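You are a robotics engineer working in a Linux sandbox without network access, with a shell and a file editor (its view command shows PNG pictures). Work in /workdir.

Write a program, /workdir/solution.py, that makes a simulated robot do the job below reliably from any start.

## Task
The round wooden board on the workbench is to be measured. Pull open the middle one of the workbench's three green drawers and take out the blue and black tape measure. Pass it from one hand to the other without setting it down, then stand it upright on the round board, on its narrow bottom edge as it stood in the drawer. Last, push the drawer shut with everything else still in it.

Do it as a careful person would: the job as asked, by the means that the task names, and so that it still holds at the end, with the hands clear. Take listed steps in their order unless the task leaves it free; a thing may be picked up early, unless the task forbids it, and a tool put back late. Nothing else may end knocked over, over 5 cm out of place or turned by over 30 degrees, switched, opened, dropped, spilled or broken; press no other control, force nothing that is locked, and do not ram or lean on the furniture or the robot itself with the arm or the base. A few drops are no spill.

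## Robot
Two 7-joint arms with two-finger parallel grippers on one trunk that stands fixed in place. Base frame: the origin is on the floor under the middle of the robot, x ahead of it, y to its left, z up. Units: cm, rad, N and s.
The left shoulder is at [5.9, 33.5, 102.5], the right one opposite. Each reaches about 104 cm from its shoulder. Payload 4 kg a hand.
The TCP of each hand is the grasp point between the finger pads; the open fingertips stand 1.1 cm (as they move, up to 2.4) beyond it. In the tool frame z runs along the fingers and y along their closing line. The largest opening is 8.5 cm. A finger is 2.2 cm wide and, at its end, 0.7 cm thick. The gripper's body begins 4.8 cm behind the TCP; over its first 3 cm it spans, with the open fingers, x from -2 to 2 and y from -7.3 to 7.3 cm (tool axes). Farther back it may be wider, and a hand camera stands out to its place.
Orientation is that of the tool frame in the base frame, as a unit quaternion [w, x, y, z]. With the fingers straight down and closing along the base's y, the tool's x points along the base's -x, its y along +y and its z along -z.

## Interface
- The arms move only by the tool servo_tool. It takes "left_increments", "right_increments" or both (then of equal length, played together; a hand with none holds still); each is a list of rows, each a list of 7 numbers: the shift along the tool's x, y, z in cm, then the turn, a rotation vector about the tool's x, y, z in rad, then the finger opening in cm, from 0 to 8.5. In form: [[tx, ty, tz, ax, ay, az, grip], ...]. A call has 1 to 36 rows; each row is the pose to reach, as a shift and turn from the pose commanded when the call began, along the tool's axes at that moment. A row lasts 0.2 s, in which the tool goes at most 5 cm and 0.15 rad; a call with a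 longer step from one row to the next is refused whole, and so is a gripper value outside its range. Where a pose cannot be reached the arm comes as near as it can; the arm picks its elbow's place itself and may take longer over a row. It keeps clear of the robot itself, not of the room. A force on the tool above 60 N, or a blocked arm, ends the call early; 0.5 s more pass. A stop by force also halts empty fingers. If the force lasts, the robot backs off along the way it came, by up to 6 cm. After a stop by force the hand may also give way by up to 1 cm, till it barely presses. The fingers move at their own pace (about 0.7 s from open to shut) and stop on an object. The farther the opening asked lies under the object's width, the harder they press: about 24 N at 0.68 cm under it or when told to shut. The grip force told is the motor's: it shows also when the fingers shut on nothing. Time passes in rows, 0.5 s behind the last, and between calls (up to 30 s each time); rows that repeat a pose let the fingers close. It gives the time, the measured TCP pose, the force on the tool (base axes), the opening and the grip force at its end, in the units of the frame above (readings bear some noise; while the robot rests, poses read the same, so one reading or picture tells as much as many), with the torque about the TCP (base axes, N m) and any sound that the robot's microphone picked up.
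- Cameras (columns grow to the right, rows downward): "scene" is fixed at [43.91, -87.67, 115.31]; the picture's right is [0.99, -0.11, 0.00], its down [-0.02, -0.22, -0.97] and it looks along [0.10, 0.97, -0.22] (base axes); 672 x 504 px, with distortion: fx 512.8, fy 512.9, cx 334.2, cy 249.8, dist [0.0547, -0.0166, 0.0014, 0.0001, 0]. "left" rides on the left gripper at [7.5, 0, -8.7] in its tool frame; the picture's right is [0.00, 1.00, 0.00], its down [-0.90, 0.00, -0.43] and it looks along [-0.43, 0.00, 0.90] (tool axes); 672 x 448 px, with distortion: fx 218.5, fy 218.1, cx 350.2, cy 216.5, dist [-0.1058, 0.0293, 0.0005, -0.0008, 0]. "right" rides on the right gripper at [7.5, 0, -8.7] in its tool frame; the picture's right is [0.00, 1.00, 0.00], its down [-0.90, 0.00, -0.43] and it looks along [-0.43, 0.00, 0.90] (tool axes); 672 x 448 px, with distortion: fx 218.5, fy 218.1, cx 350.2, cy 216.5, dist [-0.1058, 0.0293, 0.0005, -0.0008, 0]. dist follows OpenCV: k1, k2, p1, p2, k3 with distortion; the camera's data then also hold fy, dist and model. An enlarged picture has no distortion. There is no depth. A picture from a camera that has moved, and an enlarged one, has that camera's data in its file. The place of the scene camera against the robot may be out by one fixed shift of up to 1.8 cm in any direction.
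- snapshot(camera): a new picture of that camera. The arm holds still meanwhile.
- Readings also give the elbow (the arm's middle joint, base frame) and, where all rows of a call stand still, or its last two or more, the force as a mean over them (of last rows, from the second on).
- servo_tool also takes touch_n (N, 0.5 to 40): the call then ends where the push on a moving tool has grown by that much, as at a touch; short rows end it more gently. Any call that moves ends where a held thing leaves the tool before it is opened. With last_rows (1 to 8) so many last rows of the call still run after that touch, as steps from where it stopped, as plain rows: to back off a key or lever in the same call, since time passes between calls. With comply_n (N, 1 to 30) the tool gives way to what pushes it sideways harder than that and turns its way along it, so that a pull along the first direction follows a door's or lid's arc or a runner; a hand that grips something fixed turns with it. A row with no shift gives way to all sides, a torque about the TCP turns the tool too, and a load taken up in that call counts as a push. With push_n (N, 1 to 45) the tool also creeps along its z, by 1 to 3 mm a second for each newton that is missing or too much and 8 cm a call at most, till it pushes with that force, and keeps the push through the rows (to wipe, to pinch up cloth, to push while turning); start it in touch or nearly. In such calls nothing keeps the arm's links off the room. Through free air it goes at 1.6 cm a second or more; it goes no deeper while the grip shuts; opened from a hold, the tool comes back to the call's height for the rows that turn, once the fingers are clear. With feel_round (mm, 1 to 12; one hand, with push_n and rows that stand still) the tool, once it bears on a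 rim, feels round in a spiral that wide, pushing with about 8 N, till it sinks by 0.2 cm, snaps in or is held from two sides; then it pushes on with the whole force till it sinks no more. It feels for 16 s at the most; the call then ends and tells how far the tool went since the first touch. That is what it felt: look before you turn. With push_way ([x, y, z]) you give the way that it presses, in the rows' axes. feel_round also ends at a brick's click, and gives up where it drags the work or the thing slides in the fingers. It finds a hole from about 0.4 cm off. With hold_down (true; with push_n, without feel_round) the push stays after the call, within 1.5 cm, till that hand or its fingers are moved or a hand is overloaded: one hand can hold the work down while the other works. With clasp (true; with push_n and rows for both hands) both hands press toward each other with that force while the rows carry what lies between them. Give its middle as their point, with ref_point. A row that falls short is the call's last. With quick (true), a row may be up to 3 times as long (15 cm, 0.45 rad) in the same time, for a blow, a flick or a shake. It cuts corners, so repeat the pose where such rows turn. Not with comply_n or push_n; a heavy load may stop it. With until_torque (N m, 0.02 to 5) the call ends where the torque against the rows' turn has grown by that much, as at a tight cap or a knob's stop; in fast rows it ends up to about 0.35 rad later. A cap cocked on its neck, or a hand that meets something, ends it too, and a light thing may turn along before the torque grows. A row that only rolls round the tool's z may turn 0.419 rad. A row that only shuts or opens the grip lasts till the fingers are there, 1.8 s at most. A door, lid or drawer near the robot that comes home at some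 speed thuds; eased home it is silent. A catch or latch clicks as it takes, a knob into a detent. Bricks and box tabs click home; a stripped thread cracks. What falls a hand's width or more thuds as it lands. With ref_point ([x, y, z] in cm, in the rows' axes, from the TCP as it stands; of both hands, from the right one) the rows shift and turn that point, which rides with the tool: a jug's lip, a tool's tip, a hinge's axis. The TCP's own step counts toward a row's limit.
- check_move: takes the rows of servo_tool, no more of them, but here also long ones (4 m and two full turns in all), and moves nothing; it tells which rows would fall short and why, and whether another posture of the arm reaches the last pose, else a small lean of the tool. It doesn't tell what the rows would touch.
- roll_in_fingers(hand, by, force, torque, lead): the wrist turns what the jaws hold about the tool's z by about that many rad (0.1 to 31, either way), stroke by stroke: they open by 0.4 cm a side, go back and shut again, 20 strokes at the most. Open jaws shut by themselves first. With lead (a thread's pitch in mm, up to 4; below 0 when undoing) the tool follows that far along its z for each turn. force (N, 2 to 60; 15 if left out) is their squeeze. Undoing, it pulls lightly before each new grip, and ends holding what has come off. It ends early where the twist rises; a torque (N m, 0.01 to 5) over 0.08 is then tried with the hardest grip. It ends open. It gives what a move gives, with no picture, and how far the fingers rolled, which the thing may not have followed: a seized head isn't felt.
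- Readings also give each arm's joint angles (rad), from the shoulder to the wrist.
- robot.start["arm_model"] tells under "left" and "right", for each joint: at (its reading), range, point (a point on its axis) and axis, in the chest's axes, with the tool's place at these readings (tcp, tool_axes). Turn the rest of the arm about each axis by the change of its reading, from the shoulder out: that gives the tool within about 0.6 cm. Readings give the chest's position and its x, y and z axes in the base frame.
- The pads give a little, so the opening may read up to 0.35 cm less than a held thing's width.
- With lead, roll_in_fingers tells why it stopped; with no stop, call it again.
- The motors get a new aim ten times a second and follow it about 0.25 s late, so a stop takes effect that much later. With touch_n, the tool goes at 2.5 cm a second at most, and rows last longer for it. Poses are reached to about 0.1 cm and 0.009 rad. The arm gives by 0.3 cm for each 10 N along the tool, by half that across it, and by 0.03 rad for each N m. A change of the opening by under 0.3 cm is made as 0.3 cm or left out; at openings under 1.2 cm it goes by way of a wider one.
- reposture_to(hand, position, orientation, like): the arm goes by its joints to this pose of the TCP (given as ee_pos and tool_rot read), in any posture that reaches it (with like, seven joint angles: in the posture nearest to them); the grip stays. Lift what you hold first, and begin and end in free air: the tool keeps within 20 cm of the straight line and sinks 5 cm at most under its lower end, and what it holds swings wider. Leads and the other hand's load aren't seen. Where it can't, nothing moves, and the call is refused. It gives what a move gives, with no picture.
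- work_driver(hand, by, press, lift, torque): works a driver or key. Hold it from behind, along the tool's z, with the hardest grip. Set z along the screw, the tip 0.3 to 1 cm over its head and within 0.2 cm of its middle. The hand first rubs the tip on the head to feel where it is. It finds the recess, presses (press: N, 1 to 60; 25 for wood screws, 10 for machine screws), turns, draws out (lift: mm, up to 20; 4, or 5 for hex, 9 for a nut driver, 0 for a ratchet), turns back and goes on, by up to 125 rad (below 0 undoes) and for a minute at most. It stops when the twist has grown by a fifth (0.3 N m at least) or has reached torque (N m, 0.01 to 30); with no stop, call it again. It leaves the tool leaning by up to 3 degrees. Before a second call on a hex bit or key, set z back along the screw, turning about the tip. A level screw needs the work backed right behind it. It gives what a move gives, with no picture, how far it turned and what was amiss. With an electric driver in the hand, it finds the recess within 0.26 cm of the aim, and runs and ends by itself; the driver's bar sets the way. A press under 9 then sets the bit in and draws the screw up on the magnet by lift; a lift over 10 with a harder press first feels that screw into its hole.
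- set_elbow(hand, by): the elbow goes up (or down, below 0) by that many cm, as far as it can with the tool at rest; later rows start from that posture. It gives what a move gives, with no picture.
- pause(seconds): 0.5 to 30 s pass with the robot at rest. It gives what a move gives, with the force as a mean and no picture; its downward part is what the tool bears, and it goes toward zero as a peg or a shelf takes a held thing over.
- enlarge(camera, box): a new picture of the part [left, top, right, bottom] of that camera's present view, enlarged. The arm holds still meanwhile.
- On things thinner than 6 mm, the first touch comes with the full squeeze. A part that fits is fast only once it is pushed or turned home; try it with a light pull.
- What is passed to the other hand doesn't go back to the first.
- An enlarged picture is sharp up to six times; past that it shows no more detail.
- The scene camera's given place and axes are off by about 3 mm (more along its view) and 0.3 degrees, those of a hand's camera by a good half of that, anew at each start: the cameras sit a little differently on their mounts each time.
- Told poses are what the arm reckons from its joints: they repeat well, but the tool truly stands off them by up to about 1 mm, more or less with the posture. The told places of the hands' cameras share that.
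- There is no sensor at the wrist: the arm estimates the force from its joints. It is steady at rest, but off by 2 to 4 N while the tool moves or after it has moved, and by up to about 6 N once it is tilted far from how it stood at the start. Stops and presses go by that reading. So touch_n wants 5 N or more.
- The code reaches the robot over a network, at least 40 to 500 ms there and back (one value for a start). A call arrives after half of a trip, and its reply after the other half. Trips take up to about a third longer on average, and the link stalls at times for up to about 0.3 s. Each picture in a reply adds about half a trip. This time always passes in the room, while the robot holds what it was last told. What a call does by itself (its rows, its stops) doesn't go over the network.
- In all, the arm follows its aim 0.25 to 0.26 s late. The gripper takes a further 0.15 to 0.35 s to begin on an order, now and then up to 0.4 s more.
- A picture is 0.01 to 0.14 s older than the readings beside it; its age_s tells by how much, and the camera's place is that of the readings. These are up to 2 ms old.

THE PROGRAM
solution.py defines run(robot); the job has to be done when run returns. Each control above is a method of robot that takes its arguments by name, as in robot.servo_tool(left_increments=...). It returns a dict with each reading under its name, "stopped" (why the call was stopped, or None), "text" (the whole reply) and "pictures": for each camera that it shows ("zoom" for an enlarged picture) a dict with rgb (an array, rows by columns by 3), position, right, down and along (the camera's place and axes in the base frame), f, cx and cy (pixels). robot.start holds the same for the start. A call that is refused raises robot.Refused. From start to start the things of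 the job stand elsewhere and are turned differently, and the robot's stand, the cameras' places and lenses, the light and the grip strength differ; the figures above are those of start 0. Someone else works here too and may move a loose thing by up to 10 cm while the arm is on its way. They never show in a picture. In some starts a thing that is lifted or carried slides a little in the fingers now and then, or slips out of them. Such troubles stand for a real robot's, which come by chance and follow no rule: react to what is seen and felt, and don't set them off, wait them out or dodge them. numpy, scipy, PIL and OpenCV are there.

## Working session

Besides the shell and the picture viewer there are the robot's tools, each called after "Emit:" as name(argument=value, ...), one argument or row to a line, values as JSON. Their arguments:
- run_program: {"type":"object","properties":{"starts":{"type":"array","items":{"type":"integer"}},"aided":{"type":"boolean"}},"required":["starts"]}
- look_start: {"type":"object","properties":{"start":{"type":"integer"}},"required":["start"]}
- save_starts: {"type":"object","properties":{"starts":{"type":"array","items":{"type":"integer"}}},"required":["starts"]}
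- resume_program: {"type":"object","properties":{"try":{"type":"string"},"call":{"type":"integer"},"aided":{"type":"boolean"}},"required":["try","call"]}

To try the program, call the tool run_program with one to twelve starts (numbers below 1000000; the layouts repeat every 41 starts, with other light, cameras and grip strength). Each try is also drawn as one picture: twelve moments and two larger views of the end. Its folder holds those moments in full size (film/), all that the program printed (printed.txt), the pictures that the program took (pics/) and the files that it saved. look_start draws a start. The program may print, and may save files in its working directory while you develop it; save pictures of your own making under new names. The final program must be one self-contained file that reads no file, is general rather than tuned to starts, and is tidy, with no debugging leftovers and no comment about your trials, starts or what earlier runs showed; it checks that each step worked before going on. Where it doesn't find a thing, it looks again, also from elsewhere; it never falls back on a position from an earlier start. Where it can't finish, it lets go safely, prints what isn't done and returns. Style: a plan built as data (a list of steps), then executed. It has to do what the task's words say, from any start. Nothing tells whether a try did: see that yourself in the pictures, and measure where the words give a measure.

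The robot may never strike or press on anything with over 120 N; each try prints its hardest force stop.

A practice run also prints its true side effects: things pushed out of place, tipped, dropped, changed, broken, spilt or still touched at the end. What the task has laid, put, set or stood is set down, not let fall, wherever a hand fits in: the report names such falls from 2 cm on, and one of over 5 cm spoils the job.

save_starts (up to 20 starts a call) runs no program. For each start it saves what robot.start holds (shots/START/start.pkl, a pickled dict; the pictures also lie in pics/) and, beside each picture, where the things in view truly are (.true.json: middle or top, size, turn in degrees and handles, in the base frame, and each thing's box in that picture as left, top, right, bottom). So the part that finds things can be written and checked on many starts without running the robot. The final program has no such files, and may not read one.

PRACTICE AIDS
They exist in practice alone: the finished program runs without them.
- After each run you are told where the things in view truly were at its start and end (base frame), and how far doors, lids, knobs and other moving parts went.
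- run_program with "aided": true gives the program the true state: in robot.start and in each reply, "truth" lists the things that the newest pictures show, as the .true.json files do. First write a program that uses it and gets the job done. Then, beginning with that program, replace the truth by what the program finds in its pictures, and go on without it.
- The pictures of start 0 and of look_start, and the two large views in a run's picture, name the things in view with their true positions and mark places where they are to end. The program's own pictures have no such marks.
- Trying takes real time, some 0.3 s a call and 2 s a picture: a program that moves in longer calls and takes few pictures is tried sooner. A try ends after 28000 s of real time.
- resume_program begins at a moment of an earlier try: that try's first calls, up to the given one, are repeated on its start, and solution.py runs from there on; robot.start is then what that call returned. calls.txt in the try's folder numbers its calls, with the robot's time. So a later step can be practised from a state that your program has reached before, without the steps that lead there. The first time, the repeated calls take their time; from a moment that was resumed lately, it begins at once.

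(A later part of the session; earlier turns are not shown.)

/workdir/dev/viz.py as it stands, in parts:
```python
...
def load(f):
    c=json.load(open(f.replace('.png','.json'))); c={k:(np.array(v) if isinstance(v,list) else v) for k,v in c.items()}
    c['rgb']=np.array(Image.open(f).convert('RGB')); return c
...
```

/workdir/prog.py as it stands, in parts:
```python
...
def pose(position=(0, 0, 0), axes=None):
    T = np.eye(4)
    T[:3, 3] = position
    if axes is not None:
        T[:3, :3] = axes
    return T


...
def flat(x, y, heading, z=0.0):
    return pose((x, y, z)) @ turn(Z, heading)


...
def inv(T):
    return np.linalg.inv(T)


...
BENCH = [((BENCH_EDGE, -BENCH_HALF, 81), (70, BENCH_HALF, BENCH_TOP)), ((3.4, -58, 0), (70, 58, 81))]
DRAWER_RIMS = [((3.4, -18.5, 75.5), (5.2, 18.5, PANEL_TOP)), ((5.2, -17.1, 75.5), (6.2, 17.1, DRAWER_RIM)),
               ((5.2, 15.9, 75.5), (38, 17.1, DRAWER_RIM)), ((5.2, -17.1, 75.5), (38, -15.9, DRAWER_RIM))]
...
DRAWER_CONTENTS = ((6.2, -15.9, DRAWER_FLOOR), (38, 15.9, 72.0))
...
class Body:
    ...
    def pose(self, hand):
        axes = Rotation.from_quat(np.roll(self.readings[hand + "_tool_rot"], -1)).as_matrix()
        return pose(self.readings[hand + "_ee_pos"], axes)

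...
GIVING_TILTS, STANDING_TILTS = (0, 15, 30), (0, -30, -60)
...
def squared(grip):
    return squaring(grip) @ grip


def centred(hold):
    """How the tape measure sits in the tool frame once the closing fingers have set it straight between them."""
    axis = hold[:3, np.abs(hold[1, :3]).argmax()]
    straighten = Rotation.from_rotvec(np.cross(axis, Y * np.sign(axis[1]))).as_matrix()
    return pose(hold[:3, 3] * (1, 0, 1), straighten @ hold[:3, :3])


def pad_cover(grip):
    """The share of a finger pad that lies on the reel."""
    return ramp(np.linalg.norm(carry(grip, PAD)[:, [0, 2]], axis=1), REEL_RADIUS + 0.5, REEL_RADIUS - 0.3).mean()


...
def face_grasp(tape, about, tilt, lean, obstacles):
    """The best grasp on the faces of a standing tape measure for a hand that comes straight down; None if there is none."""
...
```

```bash
cd /workdir; for s in 32 34; do echo "--- $s"; grep -v "^    " runs/015_start$s/log.txt | cut -c1-250; done; for s in 22 28 29 30 31 33 35 36 37; do echo "--- $s"; grep "see_tape" runs/015_start$s/log.txt | cut -c1-200; done
```

```text
--- 32
[0 0s] == find the workbench
[0 0s] == find the round board
[2 4s] see_board True 0.5 [82.32 -2.21 87.  ] err [0.48 0.31]
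[2 4s] == pull the middle drawer open
[15 38s] see_drawer True s=22.14 err [-0.08  0.04]
[15 38s] see_tape [16.56 13.35 72.  ] 174 up=1 err [ 0.14 -0.27 -0.1 ] yaw 0 tilt 0/1
[15 38s] == take the tape measure out
[20 54s] see_tape [16.55 13.36 72.  ] 174 up=1 
[28 74s] see_tape [16.76 11.42 72.  ] 174 up=1 
[34 94s] see_tape [16.45 11.73 72.  ] 174 up=1 
[39 106s] serv left stopped in row 6 (left hand): the held thing left the tool; the commanded pose is now the measured one
[40 107s] == take the tape measure out
[46 115s] see_board False 0.4 [82.32 -2.21 87.  ] err [0.48 0.31]
[46 115s] see_tape [16.32 11.63 72.  ] 174 up=1 err [-0.23 -0.13 -0.1 ] yaw -0 tilt 0/1
[49 122s] see_tape [16.49 11.79 72.  ] 174 up=1 
[55 137s] == pass it to the other hand
[57 142s] serv left stopped in row 13 (left hand): the held thing left the tool; the commanded pose is now the measured one
[58 144s] == pass it to the other hand
[67 166s] see_board True 0.4 [82.32 -1.81 87.  ] 
[67 166s] see_tape [32.01 -0.3  88.4 ] 91 up=1 
[70 175s] see_tape [32.34 -0.42 88.4 ] 91 up=1 
[81 202s] see_hold moved [-0.07 -0.18  2.3 ]  prior 
[87 215s] == stand it on the round board
[91 224s] see_board True 0.15 [82.72 -1.81 87.  ] err [ 0.08 -0.09]
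[93 227s] see_board True 0.04 [83.12 -1.81 87.  ] err [-0.32 -0.09]
[93 227s] see_hold moved [0.34 0.01 0.38] err [ 0.03  0.08 -0.29] yaw 0 tilt 1/2 prior err [ 0.38  0.08 -0.28] yaw 0 tilt 0/2
[95 233s] serv right stopped in row 19 (right hand): the force on the tool changed by as much as was asked; the commanded pose now lies on the row's line, as far along as the tool got
[100 240s] see_board True 0.4 [82.72 -1.81 87.  ] err [ 0.08 -0.09]
[100 240s] see_tape [ 53.86 -14.67  90.4 ] -159 up=1 err [-0.08 -0.08 -0.1 ] yaw -1 tilt 0/1
[100 240s] == move the hands away
[101 247s] == push the drawer shut
[111 278s] == clear the hands
--- 34
[0 0s] == find the workbench
[0 0s] == find the round board
[2 3s] see_board True 0.5 [ 88.06 -11.78  87.  ] err [-0.16 -0.02]
[2 3s] == pull the middle drawer open
[15 35s] see_drawer True s=22.18 err [-0.18 -0.22]
[15 35s] see_tape [20.67 13.17 72.  ] 171 up=1 err [ 0.04 -0.15 -0.1 ] yaw 0 tilt 0/1
[15 35s] == take the tape measure out
[16 41s] == take the tape measure out
[16 41s] == take the tape measure out
[16 41s] == take the tape measure out
--- 22
[15 38s] see_tape [13.29 13.91 72.  ] 171 up=1 err [-0.19  0.03 -0.1 ] yaw 2 tilt 0/1
[19 50s] see_tape [13.39 13.74 72.  ] 170 up=1 
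[27 70s] see_tape [13.08 11.47 72.  ] 169 up=1 err [-0.08 -0.1  -0.1 ] yaw 0 tilt 0/1
[31 80s] see_tape [13.2  11.49 72.  ] 169 up=1 err [ 0.04 -0.06 -0.1 ] yaw -0 tilt 0/1
[62 147s] see_tape [ 57.46 -14.93  90.4 ] -163 up=1 err [-0.2   0.18 -0.1 ] yaw -1 tilt 0/1
--- 28
[15 37s] see_tape [15.99 12.99 72.  ] -170 up=1 err [ 0.02 -0.33 -0.1 ] yaw -1 tilt 0/1
[19 49s] see_tape [16.14 13.24 72.  ] -169 up=1 
[27 68s] see_tape [16.46 11.92 72.  ] -169 up=1 
[33 87s] see_tape [16.16 11.76 72.  ] -169 up=1 
[64 153s] see_tape [ 40.77 -19.02  90.4 ] 31 up=1 err [ 0.09 -0.3  -0.1 ] yaw -0 tilt 0/1
--- 29
[15 38s] see_tape [16.17 12.43 72.  ] 171 up=1 err [-0.01  0.13 -0.1 ] yaw 0 tilt 0/1
[22 63s] see_tape [15.93 12.26 72.  ] 172 up=1 
[53 131s] see_tape [ 60.02 -18.48  90.4 ] 20 up=1 err [-0.09  0.07 -0.1 ] yaw -0 tilt 0/1
--- 30
[15 40s] see_tape [13.8  12.02 72.  ] -173 up=1 err [ 0.01 -0.26 -0.1 ] yaw 4 tilt 0/1
[19 54s] see_tape [13.8  12.59 72.  ] -176 up=1 err [ 0.06  0.31 -0.1 ] yaw 0 tilt 0/1
[49 121s] see_tape [ 51.82 -11.22  90.4 ] -138 up=1 err [ 0.07  0.15 -0.1 ] yaw -0 tilt 0/1
--- 31
[15 40s] see_tape [14.27  8.43 72.  ] -179 up=1 err [ 0.1  -0.13 -0.1 ] yaw 2 tilt 0/1
[21 62s] see_tape [14.15  8.57 72.  ] 180 up=1 
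[52 132s] see_tape [ 59.51 -13.08  90.4 ] 17 up=1 err [-0.01  0.06 -0.1 ] yaw 1 tilt 0/1
--- 33
[15 36s] see_tape [12.45 12.03 72.  ] -97 up=1 err [-0.09  0.36 -0.1 ] yaw 2 tilt 0/1
[20 54s] see_tape [12.79 12.43 72.  ] -100 up=1 err [ 0.36  0.08 -0.1 ] yaw -1 tilt 0/1
[54 118s] see_tape [ 65.08 -15.3   90.4 ] -163 up=1 err [-0.02  0.17 -0.1 ] yaw -2 tilt 0/1
--- 35
[15 38s] see_tape [11.64  7.68 72.  ] 18 up=1 err [ 0.6   0.21 -0.1 ] yaw 1 tilt 0/1
[19 52s] see_tape [12.01  8.13 72.  ] 18 up=1 err [ 0.11 -0.11 -0.1 ] yaw 1 tilt 0/1
[50 121s] see_tape [ 60.36 -11.6   90.4 ] -41 up=1 
--- 36
[15 35s] see_tape [12.99 13.01 72.  ] -11 up=1 err [-0.03  0.25 -0.1 ] yaw 3 tilt 0/1
[18 41s] see_tape [13.06 13.14 72.  ] -14 up=1 
[26 60s] see_tape [13.21 11.58 72.  ] -13 up=1 
[30 70s] see_tape [13.15 11.69 72.  ] -13 up=1 
[61 136s] see_tape [ 59.46 -13.92  90.4 ] 10 up=1 err [ 0.08 -0.16 -0.1 ] yaw 1 tilt 0/1
--- 37
[15 36s] see_tape [11.32 11.33 72.  ] -15 up=1 err [ 0.13  0.44 -0.1 ] yaw -2 tilt 0/1
[18 48s] see_tape [11.48 11.68 72.  ] -13 up=1 err [ 0.07  0.06 -0.1 ] yaw -0 tilt 0/1
[48 113s] see_tape [43.11 -8.85 90.4 ] 60 up=1 err [-0.09  0.   -0.1 ] yaw 2 tilt 0/1
```

View /workdir/runs/015_start32/film.png

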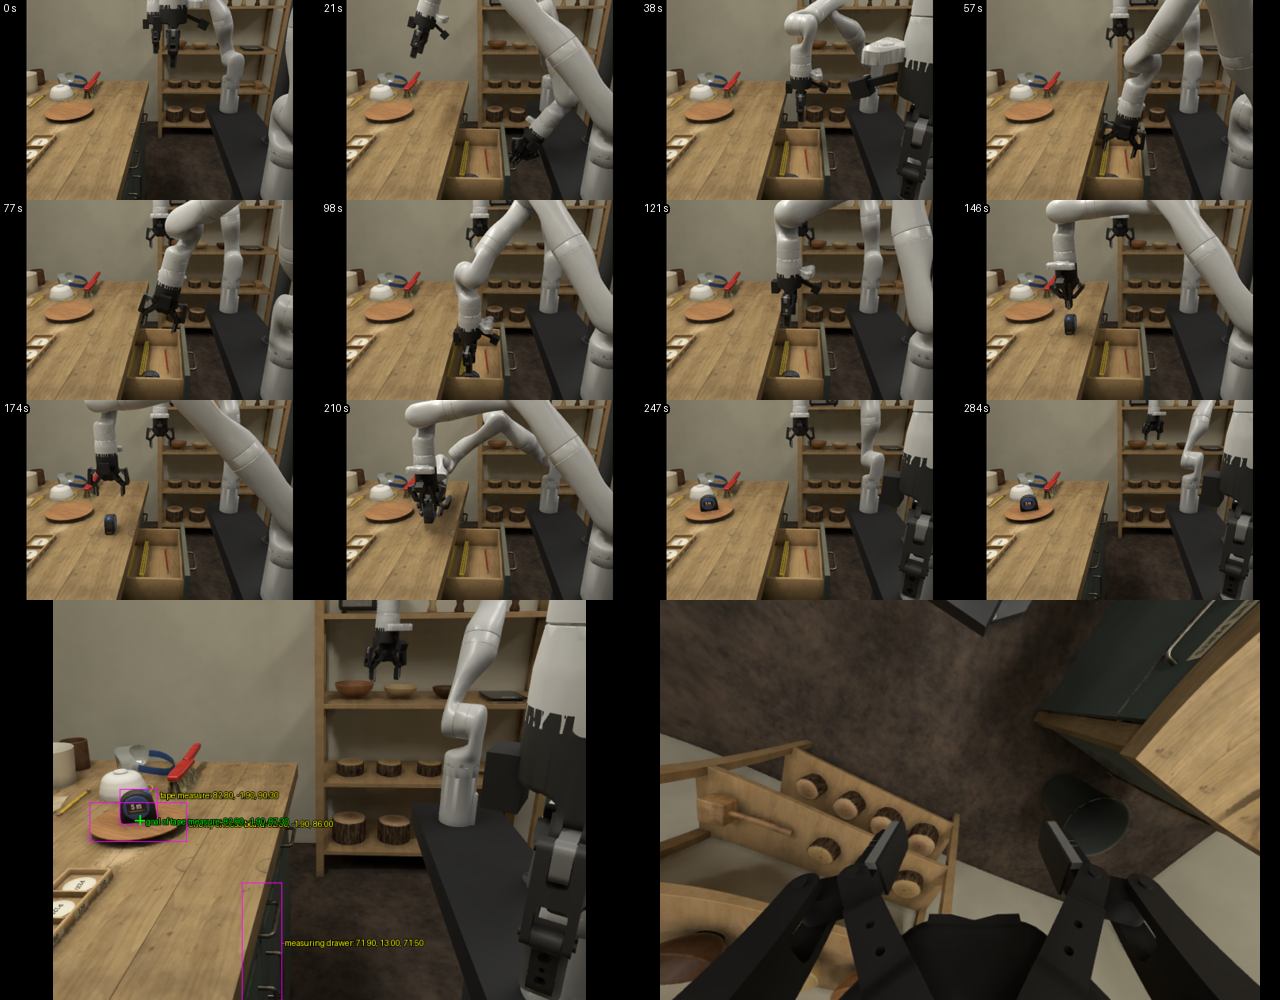

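```bash
cd /workdir; sed -n '/^    33 /,/^    60 /p' runs/015_start32/log.txt | cut -c1-130; sed -n '/^    70 /,/^    88 /p;' runs/015_start32/log.txt | cut -c1-130; ls runs/015_start32 runs/015_start32/pics; sed -n 36,42p runs/015_start32/calls.txt | cut -c1-300
```

```text
    33 serv l p=[45.64 24.4  83.47] w=8.52,8.52 F=[0.8 1.1 1.2] q=[ 0.82  0.66  0.89  1.97 -0.68  0.85 -2.58]
[34 94s] see_tape [16.45 11.73 72.  ] 174 up=1 
    35 serv l p=[45.25 24.54 83.68] w=5.04,8.52 F=[-0.1 -0.1 -0.2] q=[ 0.82  0.65  0.9   1.98 -0.68  0.84 -2.58]
    36 serv l p=[45.32 24.72 79.64] w=5.04,8.52 F=[-1.  -1.1  1.6] q=[ 0.75  0.72  0.81  2.01 -0.78  0.75 -2.48]
    37 serv l p=[45.22 24.6  75.68] w=5.04,8.52 F=[-0.2 -1.1 -0.1] q=[ 0.7   0.79  0.73  2.03 -0.88  0.66 -2.4 ]
    38 serv l p=[45.22 24.59 75.71] w=3.2,8.52 F=[-0.7  0.   0.5] q=[ 0.7   0.79  0.73  2.03 -0.88  0.66 -2.41]
    39 serv l p=[45.32 24.55 79.82] w=0.0,8.52 F=[ 1.8  0.6 -1.1] q=[ 0.76  0.71  0.82  2.01 -0.77  0.75 -2.49]
[39 106s] serv left stopped in row 6 (left hand): the held thing left the tool; the commanded pose is now the measured one
    40 serv l p=[45.32 24.55 79.82] w=0.0,8.52 F=[ 0.8  0.1 -1. ] q=[ 0.76  0.72  0.82  2.01 -0.77  0.76 -2.49]
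[40 107s] == take the tape measure out
    41 serv l p=[45.32 24.55 79.82] w=0.0,8.52 F=[ 0.8  0.1 -1.1] q=[ 0.76  0.72  0.82  2.01 -0.77  0.76 -2.49]
    42 serv l p=[45.32 24.55 79.82] w=0.0,8.52 F=[ 0.9  0.2 -0.9] q=[ 0.76  0.72  0.82  2.01 -0.77  0.76 -2.49]
    43 serv l p=[45.28 24.59 85.79] w=0.0,8.52 F=[ 1.6 -0.3 -2.8] q=[ 0.84  0.61  0.93  1.96 -0.63  0.9  -2.6 ]
    44 serv l p=[38.56 24.54 92.71] w=0.0,8.52 F=[-0.3 -1.3  0.7] q=[ 1.16  0.38  1.2   2.06 -0.43  0.99 -2.88]
    45 serv l p=[38.63 24.54 92.7 ] w=8.48,8.52 F=[ 0.3 -0.1  0.4] q=[ 1.16  0.38  1.2   2.06 -0.43  0.99 -2.88]
[46 115s] see_board False 0.4 [82.32 -2.21 87.  ] err [0.48 0.31]
[46 115s] see_tape [16.32 11.63 72.  ] 174 up=1 err [-0.23 -0.13 -0.1 ] yaw -0 tilt 0/1
    47 serv l p=[45.24 24.58 96.72] w=8.48,8.52 F=[-1.4 -1.6  0.1] q=[ 0.99  0.46  1.12  1.79 -0.45  1.18 -2.77]
    48 serv l p=[45.14 24.57 83.59] w=8.48,8.52 F=[ 1.5 -0.4  0.5] q=[ 0.83  0.66  0.92  1.98 -0.7   0.86 -2.55]
[49 122s] see_tape [16.49 11.79 72.  ] 174 up=1 
    50 serv l p=[45.34 24.56 83.72] w=5.0,8.52 F=[ 1.8 -0.5  2.6] q=[ 0.83  0.66  0.93  1.98 -0.7   0.86 -2.56]
    51 serv l p=[45.3  24.79 79.56] w=5.0,8.52 F=[-0.5 -0.4  1.3] q=[ 0.77  0.73  0.84  2.02 -0.8   0.76 -2.46]
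    52 serv l p=[45.34 24.69 75.71] w=5.0,8.52 F=[ 1.4 -0.5  1.7] q=[ 0.71  0.8   0.75  2.03 -0.9   0.68 -2.39]
    53 serv l p=[45.34 24.68 75.74] w=3.2,8.52 F=[ 1.2 -0.3  1.9] q=[ 0.71  0.8   0.75  2.03 -0.9   0.68 -2.39]
    54 serv l p=[45.36 24.58 83.75] w=3.2,8.52 F=[ 1.1 -0.6 -2.1] q=[ 0.84  0.66  0.93  1.98 -0.7   0.85 -2.56]
    55 serv l p=[45.19 24.6  96.62] w=3.2,8.52 F=[ 0.3  0.9 -1. ] q=[ 0.98  0.46  1.11  1.79 -0.45  1.18 -2.76]
[55 137s] == pass it to the other hand
    56 serv l p=[45.21 24.62 96.62] w=3.2,8.52 F=[ 0.3  0.9 -1.1] q=[ 0.98  0.46  1.11  1.79 -0.45  1.18 -2.76]
    57 serv l p=[61.23 13.   96.72] w=0.0,8.52 F=[0.9 0.3 1.9] q=[ 0.62  0.76  0.61  1.06 -0.41  1.42 -1.67]
[57 142s] serv left stopped in row 13 (left hand): the held thing left the tool; the commanded pose is now the measured one
    58 serv l p=[61.22 13.   96.71] w=0.0,8.52 F=[0.7 0.2 1.9] q=[ 0.62  0.76  0.61  1.06 -0.41  1.42 -1.67]
[58 144s] == pass it to the other hand
    59 serv l p=[61.22 13.01 96.71] w=0.0,8.52 F=[0.7 0.2 1.9] q=[ 0.62  0.76  0.61  1.06 -0.41  1.42 -1.67]
    60 serv l p=[61.22 13.   96.71] w=0.0,8.52 F=[0.8 0.2 2. ] q=[ 0.62  0.76  0.61  1.06 -0.41  1.42 -1.67]
runs/015_start32:
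calls.txt
film
film.png
log.txt
pics
printed.txt
shots.pkl
solution.py

runs/015_start32/pics:
000_left.json
000_left.png
000_right.json
000_right.png
000_scene.json
000_scene.png
002_left.json
002_left.png
021_right.json
021_right.png
028_left.json
028_left.png
039_left.json
039_left.png
048_left.json
048_left.png
063_left.json
063_left.png
067_left.json
067_left.png
090_left.json
090_left.png
094_left.json
094_left.png
106_right.json
106_right.png
107_left.json
107_left.png
119_right.json
119_right.png
121_right.json
121_right.png
129_right.json
129_right.png
36 98.5 s servo_tool
37 101.9 s servo_tool
38 104.0 s servo_tool
39 105.6 s servo_tool
40 107.0 s servo_tool
41 108.5 s servo_tool
42 109.9 s servo_tool
```

```bash
cd /workdir; python3 - <<'E'
import json
t=json.load(open('dev/tapes.json'))
t.update({'29':[15.93,12.3,172],'30':[13.8,12.4,-175],'31':[14.2,8.5,180],'32':[16.5,13.4,174],'33':[12.6,12.3,-99],'34':[20.67,13.3,171],'35':[12.1,8.1,18],'36':[13.05,13.2,-13],'37':[11.45,11.7,-13]})
json.dump(t,open('dev/tapes.json','w'))
E
cat > t3.py <<'E'
import sys,json; sys.path.insert(0,'/workdir')
from prog import *
np.set_printoptions(precision=2,suppress=True,linewidth=200)
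T=json.load(open('dev/tapes.json'))
def best(x,y,h,s=30):
    bench=pose((s,0,0)); dr=np.eye(4); tape=flat(x,y,h,72)
    obs=[(bench,BENCH[:1]),(dr,DRAWER_RIMS),(dr,[DRAWER_CONTENTS])]
    G=[(g,st) for st in product((0,180),GIVING_TILTS,(0,-5,5,-10,10)) if (g:=face_grasp(tape,*st,obs))]
    if not G: return 'none'
    g,st=min(G,key=lambda a:a[0].flaw); grip=squared(inv(centred(inv(g.entry)@tape)))
    return f'flaw {g.flaw:.1f} z {g.entry[2,3]-72:.1f} cover {pad_cover(grip):.2f} open {g.opening:.1f} {st}'
for k in sorted(T,key=int): print(k,T[k],best(*T[k]))
for y in (9,9.5,10,10.5,11,11.5,12): print(y,best(14,y,0),'|',best(14,y,10),'|',best(10,y,0))
for x in (8.5,9,10,11,12,13): print(x,best(x,5,90),'|',best(x,5,45))
E
python3 t3.py; grep -h see_hold runs/01[345]*/log.txt | cut -c1-60 | awk '{print $5,$6,$7,$8}' | tr '\n' ';'
```

```text
0 [9.9, 12.8, 178] flaw 2.6 z 3.8 cover 0.34 open 4.4 (0, 0, 0)
1 [14.3, 10.1, 60] flaw 0.3 z 2.6 cover 0.59 open 5.0 (0, 0, 0)
2 [12.7, 9.1, -2] flaw 0.3 z 2.6 cover 0.59 open 5.0 (0, 0, 0)
3 [13.6, 8.4, -169] flaw 0.3 z 2.6 cover 0.59 open 5.0 (0, 0, 0)
4 [10.4, 12.5, -155] flaw 1.9 z 3.4 cover 0.39 open 4.4 (0, 0, 0)
5 [11.6, 12.2, 160] flaw 1.1 z 3.4 cover 0.40 open 4.6 (180, 15, 0)
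6 [10.4, 11.5, -176] flaw 0.9 z 3.5 cover 0.42 open 5.0 (0, 0, 0)
7 [10.6, 9.7, -17] flaw 0.3 z 2.6 cover 0.59 open 5.0 (0, 0, 0)
8 [16.5, 4.9, 91] flaw 0.3 z 2.6 cover 0.59 open 5.0 (0, 0, 0)
9 [13, 8.8, -177] flaw 0.3 z 2.6 cover 0.59 open 5.0 (0, 0, 0)
10 [15.2, 8.3, -89] flaw 0.3 z 2.6 cover 0.59 open 5.0 (0, 0, 0)
11 [10.4, 12.1, 118] flaw 0.4 z 2.9 cover 0.53 open 5.0 (180, 30, 0)
12 [16.1, -7.3, 93] flaw 0.3 z 2.6 cover 0.59 open 5.0 (0, 0, 0)
13 [12.4, 9.3, 130] flaw 0.3 z 2.6 cover 0.59 open 5.0 (180, 0, 0)
14 [10, 12.1, 68] flaw 3.4 z 3.1 cover 0.52 open 4.2 (0, 15, 10)
15 [11.48, 11.14, 119.0] flaw 0.3 z 2.8 cover 0.55 open 5.0 (180, 15, 0)
16 [10.9, 7.6, 172] flaw 0.3 z 2.6 cover 0.59 open 5.0 (0, 0, 0)
17 [13.5, 11.9, 138] flaw 0.3 z 2.9 cover 0.53 open 5.0 (180, 30, 0)
18 [11.2, 12.2, -100] flaw 0.8 z 3.3 cover 0.42 open 4.2 (180, 0, 0)
19 [12, 9.9, 90] flaw 0.3 z 3.1 cover 0.46 open 5.0 (0, 0, 0)
20 [13.92, 7.51, -19.0] flaw 0.3 z 2.6 cover 0.59 open 5.0 (0, 0, 0)
21 [10.04, 11.77, -62.0] flaw 0.6 z 3.0 cover 0.50 open 4.2 (0, 30, 0)
22 [13.3, 13.91, 171.0] none
23 [12.37, 7.89, 28.0] flaw 0.3 z 2.6 cover 0.59 open 5.0 (0, 0, 0)
24 [13.43, 12.14, 159.0] flaw 1.0 z 3.2 cover 0.46 open 5.0 (180, 15, 0)
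25 [14.5, 11.26, 132.0] flaw 0.3 z 2.6 cover 0.59 open 5.0 (180, 0, 0)
26 [15.9, -2.9, -92] flaw 0.3 z 2.6 cover 0.59 open 5.0 (0, 0, 0)
27 [11.27, 11.67, -172.0] flaw 1.2 z 3.3 cover 0.42 open 5.0 (0, 0, 0)
28 [16.09, 13.08, -168.0] none
29 [15.93, 12.3, 172] flaw 1.8 z 3.6 cover 0.39 open 4.2 (0, 0, 0)
30 [13.8, 12.4, -175] flaw 1.8 z 3.6 cover 0.39 open 4.2 (0, 0, 0)
31 [14.2, 8.5, 180] flaw 0.3 z 2.6 cover 0.59 open 5.0 (0, 0, 0)
32 [16.5, 13.4, 174] none
33 [12.6, 12.3, -99] flaw 0.3 z 2.7 cover 0.56 open 5.0 (0, 0, 0)
34 [20.67, 13.3, 171] none
35 [12.1, 8.1, 18] flaw 0.3 z 2.6 cover 0.59 open 5.0 (0, 0, 0)
36 [13.05, 13.2, -13] none
37 [11.45, 11.7, -13] flaw 1.0 z 3.6 cover 0.36 open 5.0 (0, 15, 0)
9 flaw 0.3 z 2.6 cover 0.59 open 5.0 (0, 0, 0) | flaw 0.3 z 2.6 cover 0.59 open 5.0 (0, 0, 0) | flaw 0.3 z 2.6 cover 0.59 open 5.0 (0, 0, 0)
9.5 flaw 0.3 z 2.6 cover 0.59 open 5.0 (0, 0, 0) | flaw 0.3 z 2.7 cover 0.56 open 5.0 (0, 0, 0) | flaw 0.3 z 2.6 cover 0.59 open 5.0 (0, 0, 0)
10 flaw 0.3 z 3.1 cover 0.46 open 5.0 (0, 0, 0) | flaw 0.3 z 2.8 cover 0.55 open 5.0 (180, 15, 0) | flaw 0.3 z 3.1 cover 0.46 open 5.0 (0, 0, 0)
10.5 flaw 0.4 z 2.9 cover 0.52 open 5.0 (0, 0, 0) | flaw 0.4 z 2.9 cover 0.52 open 5.0 (180, 0, 0) | flaw 0.4 z 2.9 cover 0.52 open 5.0 (0, 0, 0)
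11 flaw 0.6 z 3.3 cover 0.42 open 5.0 (0, 0, 0) | flaw 0.6 z 3.0 cover 0.49 open 4.2 (180, 15, 0) | flaw 0.6 z 3.3 cover 0.42 open 5.0 (0, 0, 0)
11.5 flaw 0.9 z 3.5 cover 0.42 open 5.0 (0, 0, 0) | flaw 1.0 z 3.4 cover 0.44 open 4.2 (180, 0, 0) | flaw 0.9 z 3.5 cover 0.42 open 5.0 (0, 0, 0)
12 flaw 1.2 z 3.7 cover 0.37 open 5.0 (0, 0, 0) | flaw 1.5 z 3.5 cover 0.42 open 5.0 (180, 0, 0) | flaw 1.2 z 3.7 cover 0.37 open 5.0 (0, 0, 0)
8.5 none | none
9 none | flaw 1.3 z 2.6 cover 0.60 open 4.6 (0, 30, 0)
10 flaw 3.7 z 2.7 cover 0.58 open 4.2 (0, 0, 10) | flaw 0.3 z 2.9 cover 0.53 open 5.0 (0, 30, 0)
11 flaw 1.0 z 3.0 cover 0.50 open 4.4 (0, 0, 0) | flaw 0.3 z 2.7 cover 0.56 open 5.0 (0, 0, 0)
12 flaw 0.3 z 3.1 cover 0.46 open 5.0 (0, 0, 0) | flaw 0.3 z 2.6 cover 0.59 open 5.0 (0, 0, 0)
13 flaw 0.3 z 2.6 cover 0.59 open 5.0 (0, 0, 0) | flaw 0.3 z 2.6 cover 0.59 open 5.0 (0, 0, 0)
[ 0.09 -0.55 -2.81];[-0.3 0.48 0.92] err;[-0.04 0.15 1.13] prior;[-0.02 -0.22 6.2 ];[ 0.62 -4.49 -22.65];[0.98 4.68 9.96] err;[ 0.11 0.09 -0.48];[-0.07 0.16 -2.31] prior;[-0.08 0.05 -0.52] err;[-0.19 0.12 0.66] prior;[0.03 0.03 2.33] err;[ 0.19 -0.21 -0.55];[0.08 0.04 1.39] err;[0.03 0.14 0.44] err;[0.04 0.09 0.58] err;[ 0.01 -0.03 2.05];[-0.07 -0.45 -2.79] prior;[ 0.05 -0.18 0.43];[-0.42 0.32 -1.12] err;[ 0.12 -0. 0.62];[ 0.01 0.07 -2.7;[-0.16 -0.48 -2.54] prior;[-0.1 0.36 -1.21] prior;[-0.15 -0.63 3.06] prior;[-0.07 -0.18 2.98] err;[ 0.08 -0.39 4.76];[ 0.07 -0.37 0.28];[-0.06 -0.78 -2.71] err;[ 0.21 -0.25 1.6;[-0.43 -0.03 1.06] prior;[ 1.52 1.08 -9.15];[-0.27 -0.13 0.96] prior;[ 0.04 -0.36 3.1;[ 0.21 -0.24 -0.91];[-0.11 0.03 2.95] err;[ 0.01 -0.13 -0.34];[0.01 0.05 1.89] err;[-0.12 -0.29 -1.08] prior;[ 0.38 -0.21 2.93];[-0.11 -0.23 -0.98] prior;[-0.37 0.44 -4.23] err;[ 0.05 -0.19 -0.47];[-0.17 -0.01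 1.87] err;[ 0.07 -0.57 -3.94];[-0.1 0.07 -0.62] err;[-0.07 -0.18 2.3 ];[0.34 0.01 0.38] err;[ 0.05 -0.85 0.52];[ 0.05 0.02 -1.53];[0.8 0.41 1.09] err;[-0.16 -0.33 0.93] prior;[ 0.33 0.09 -4.03];[-0.11 -0.69 -2.89] prior;[-0. 0.08 -1.35] err;[ 0.38 -0.08 -1.7;[-0.28 0.15 2.86] prior;[-0.32 -0.19 0.67] prior;[ 0.18 0.16 -0.16];
```

```bash
cd /workdir; for s in 29 30 33 31 22; do echo; sed -n '/push the drawer shut/,$p' runs/015_start$s/log.txt | cut -c1-190 | tail -9 | head -7; done
```

```text
    60 serv r p=[28.61 13.18 73.  ] w=8.51,0.97 F=[ 2.1 -2.2  3.4] q=[ 1.25  0.96 -0.29  1.78  1.28  0.83  2.2 ]
    61 serv r p=[41.93 13.2  72.74] w=8.51,0.97 F=[-5.9 -4.6  4. ] q=[ 1.32  1.13 -0.04  1.71  1.59  0.95  1.95]
    62 serv r p=[48.69 13.19 72.75] w=8.51,0.97 F=[-6.5 -3.9  6. ] q=[1.21 1.14 0.01 1.64 1.65 0.87 2.02]
    63 serv r p=[50.8  13.22 72.71] w=8.51,0.97 F=[-6.1 -4.   0.1] q=[1.18 1.15 0.02 1.61 1.66 0.84 2.05]
    64 serv r p=[50.81 13.22 72.71] w=8.51,3.04 F=[ 0.4 -3.8  0.5] q=[1.18 1.15 0.02 1.61 1.66 0.84 2.04]
    65 serv r p=[47.08 13.19 75.34] w=8.51,3.04 F=[ 1.2 -1.8  0.8] q=[ 1.23  1.08 -0.01  1.67  1.6   0.9   2.05]
    66 serv r p=[40.12 13.23 84.27] w=8.51,3.04 F=[-1.6 -0.4  0.8] q=[ 1.32  0.87 -0.09  1.77  1.43  1.01  2.18]

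    55 serv r p=[28.7   7.86 72.84] w=8.53,0.96 F=[-3.5 -3.1 -0.1] q=[ 1.2   0.92 -0.31  1.97  1.42  0.8   2.02]
    56 serv r p=[47.25  7.87 72.69] w=8.53,0.96 F=[-7.6 -3.4 -1.6] q=[ 1.16  1.1  -0.04  1.84  1.81  0.92  1.82]
    57 serv r p=[53.98  7.87 72.69] w=8.53,0.96 F=[-7.2 -3.1 -1.4] q=[1.06 1.12 0.   1.74 1.87 0.83 1.9 ]
    58 serv r p=[56.12  7.88 72.66] w=8.53,0.96 F=[-8.7 -4.2 -1.6] q=[1.03 1.13 0.02 1.7  1.88 0.81 1.93]
    59 serv r p=[56.12  7.88 72.65] w=8.53,3.0 F=[-0.8 -2.7 -1. ] q=[1.03 1.13 0.01 1.7  1.88 0.81 1.93]
    60 serv r p=[52.49  7.97 75.24] w=8.53,3.0 F=[ 0.5 -1.2  0.2] q=[ 1.09  1.06 -0.01  1.78  1.83  0.85  1.93]
    61 serv r p=[45.43  7.75 84.25] w=8.53,3.0 F=[-0.7 -2.9 -2.7] q=[ 1.18  0.82 -0.07  1.92  1.63  0.92  2.06]

    59 serv r p=[28.71 13.09 73.01] w=8.53,0.96 F=[ 1.9 -0.4  2.2] q=[ 1.24  0.95 -0.29  1.79  1.29  0.83  2.19]
    60 serv r p=[47.1  13.09 72.76] w=8.53,0.96 F=[-7.9 -3.9  2.9] q=[ 1.23  1.13 -0.01  1.66  1.65  0.89  2.  ]
    61 serv r p=[53.8  13.13 72.77] w=8.53,0.96 F=[-7.6 -4.3  4.8] q=[1.13 1.16 0.02 1.56 1.68 0.81 2.09]
    62 serv r p=[55.93 13.12 72.72] w=8.53,0.96 F=[-8.1 -3.5  3.7] q=[1.1  1.17 0.03 1.52 1.69 0.79 2.12]
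    63 serv r p=[55.96 13.12 72.72] w=8.53,2.99 F=[-0.1 -0.9 -0.2] q=[1.1  1.17 0.03 1.52 1.69 0.79 2.12]
    64 serv r p=[52.28 13.15 75.23] w=8.53,2.99 F=[ 1.1 -1.2 -1.1] q=[1.15 1.1  0.01 1.61 1.65 0.83 2.1 ]
    65 serv r p=[45.34 13.09 84.39] w=8.53,2.99 F=[ 0.1 -0.4 -0.3] q=[ 1.24  0.88 -0.05  1.74  1.49  0.94  2.22]

    60 serv r p=[42.42  3.06 72.72] w=8.51,0.97 F=[-6.5  0.4  5. ] q=[ 1.18  1.09 -0.11  2.04  1.88  1.04  1.62]
    61 serv r p=[49.11  3.04 72.74] w=8.51,0.97 F=[-6.1  1.3  5.4] q=[ 1.07  1.09 -0.05  1.96  1.98  0.96  1.69]
    62 serv r p=[51.13  3.05 72.69] w=8.51,0.97 F=[-9.5  0.2  5.6] q=[ 1.04  1.1  -0.04  1.93  2.    0.93  1.71]
    63 serv r p=[51.14  3.05 72.68] w=8.51,2.99 F=[ 0.5 -0.6  3.9] q=[ 1.04  1.1  -0.04  1.93  2.    0.93  1.71]
    64 serv r p=[47.45  3.01 75.21] w=8.51,2.99 F=[0.9 0.9 3.4] q=[ 1.1   1.03 -0.07  2.    1.93  0.96  1.71]
    65 serv r p=[40.5   3.04 84.29] w=8.51,2.99 F=[1.6 0.4 3.6] q=[ 1.22  0.78 -0.14  2.12  1.67  1.01  1.88]
[65 177s] == clear the hands

    69 serv r p=[47.27  7.77 72.65] w=8.53,0.96 F=[-8.9 -2.   0.4] q=[ 1.17  1.11 -0.04  1.84  1.81  0.93  1.82]
    70 serv r p=[54.08  7.79 72.65] w=8.53,0.96 F=[-8.2 -2.9  0.1] q=[1.06 1.12 0.01 1.74 1.87 0.84 1.9 ]
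    71 serv r p=[55.98  7.79 72.62] w=8.53,0.96 F=[-13.5  -3.3   1.8] q=[1.04 1.13 0.02 1.7  1.88 0.81 1.93]
    72 serv r p=[55.98  7.79 72.61] w=8.53,3.01 F=[-1.6  1.   0. ] q=[1.04 1.13 0.02 1.7  1.88 0.81 1.93]
    73 serv r p=[52.31  7.9  75.31] w=8.53,3.01 F=[-1.   1.1 -0.6] q=[ 1.09  1.06 -0.    1.78  1.83  0.85  1.93]
    74 serv r p=[45.32  7.77 84.17] w=8.53,3.01 F=[-1.6  2.4 -0.2] q=[ 1.19  0.83 -0.06  1.92  1.62  0.93  2.06]
[74 189s] == clear the hands
```

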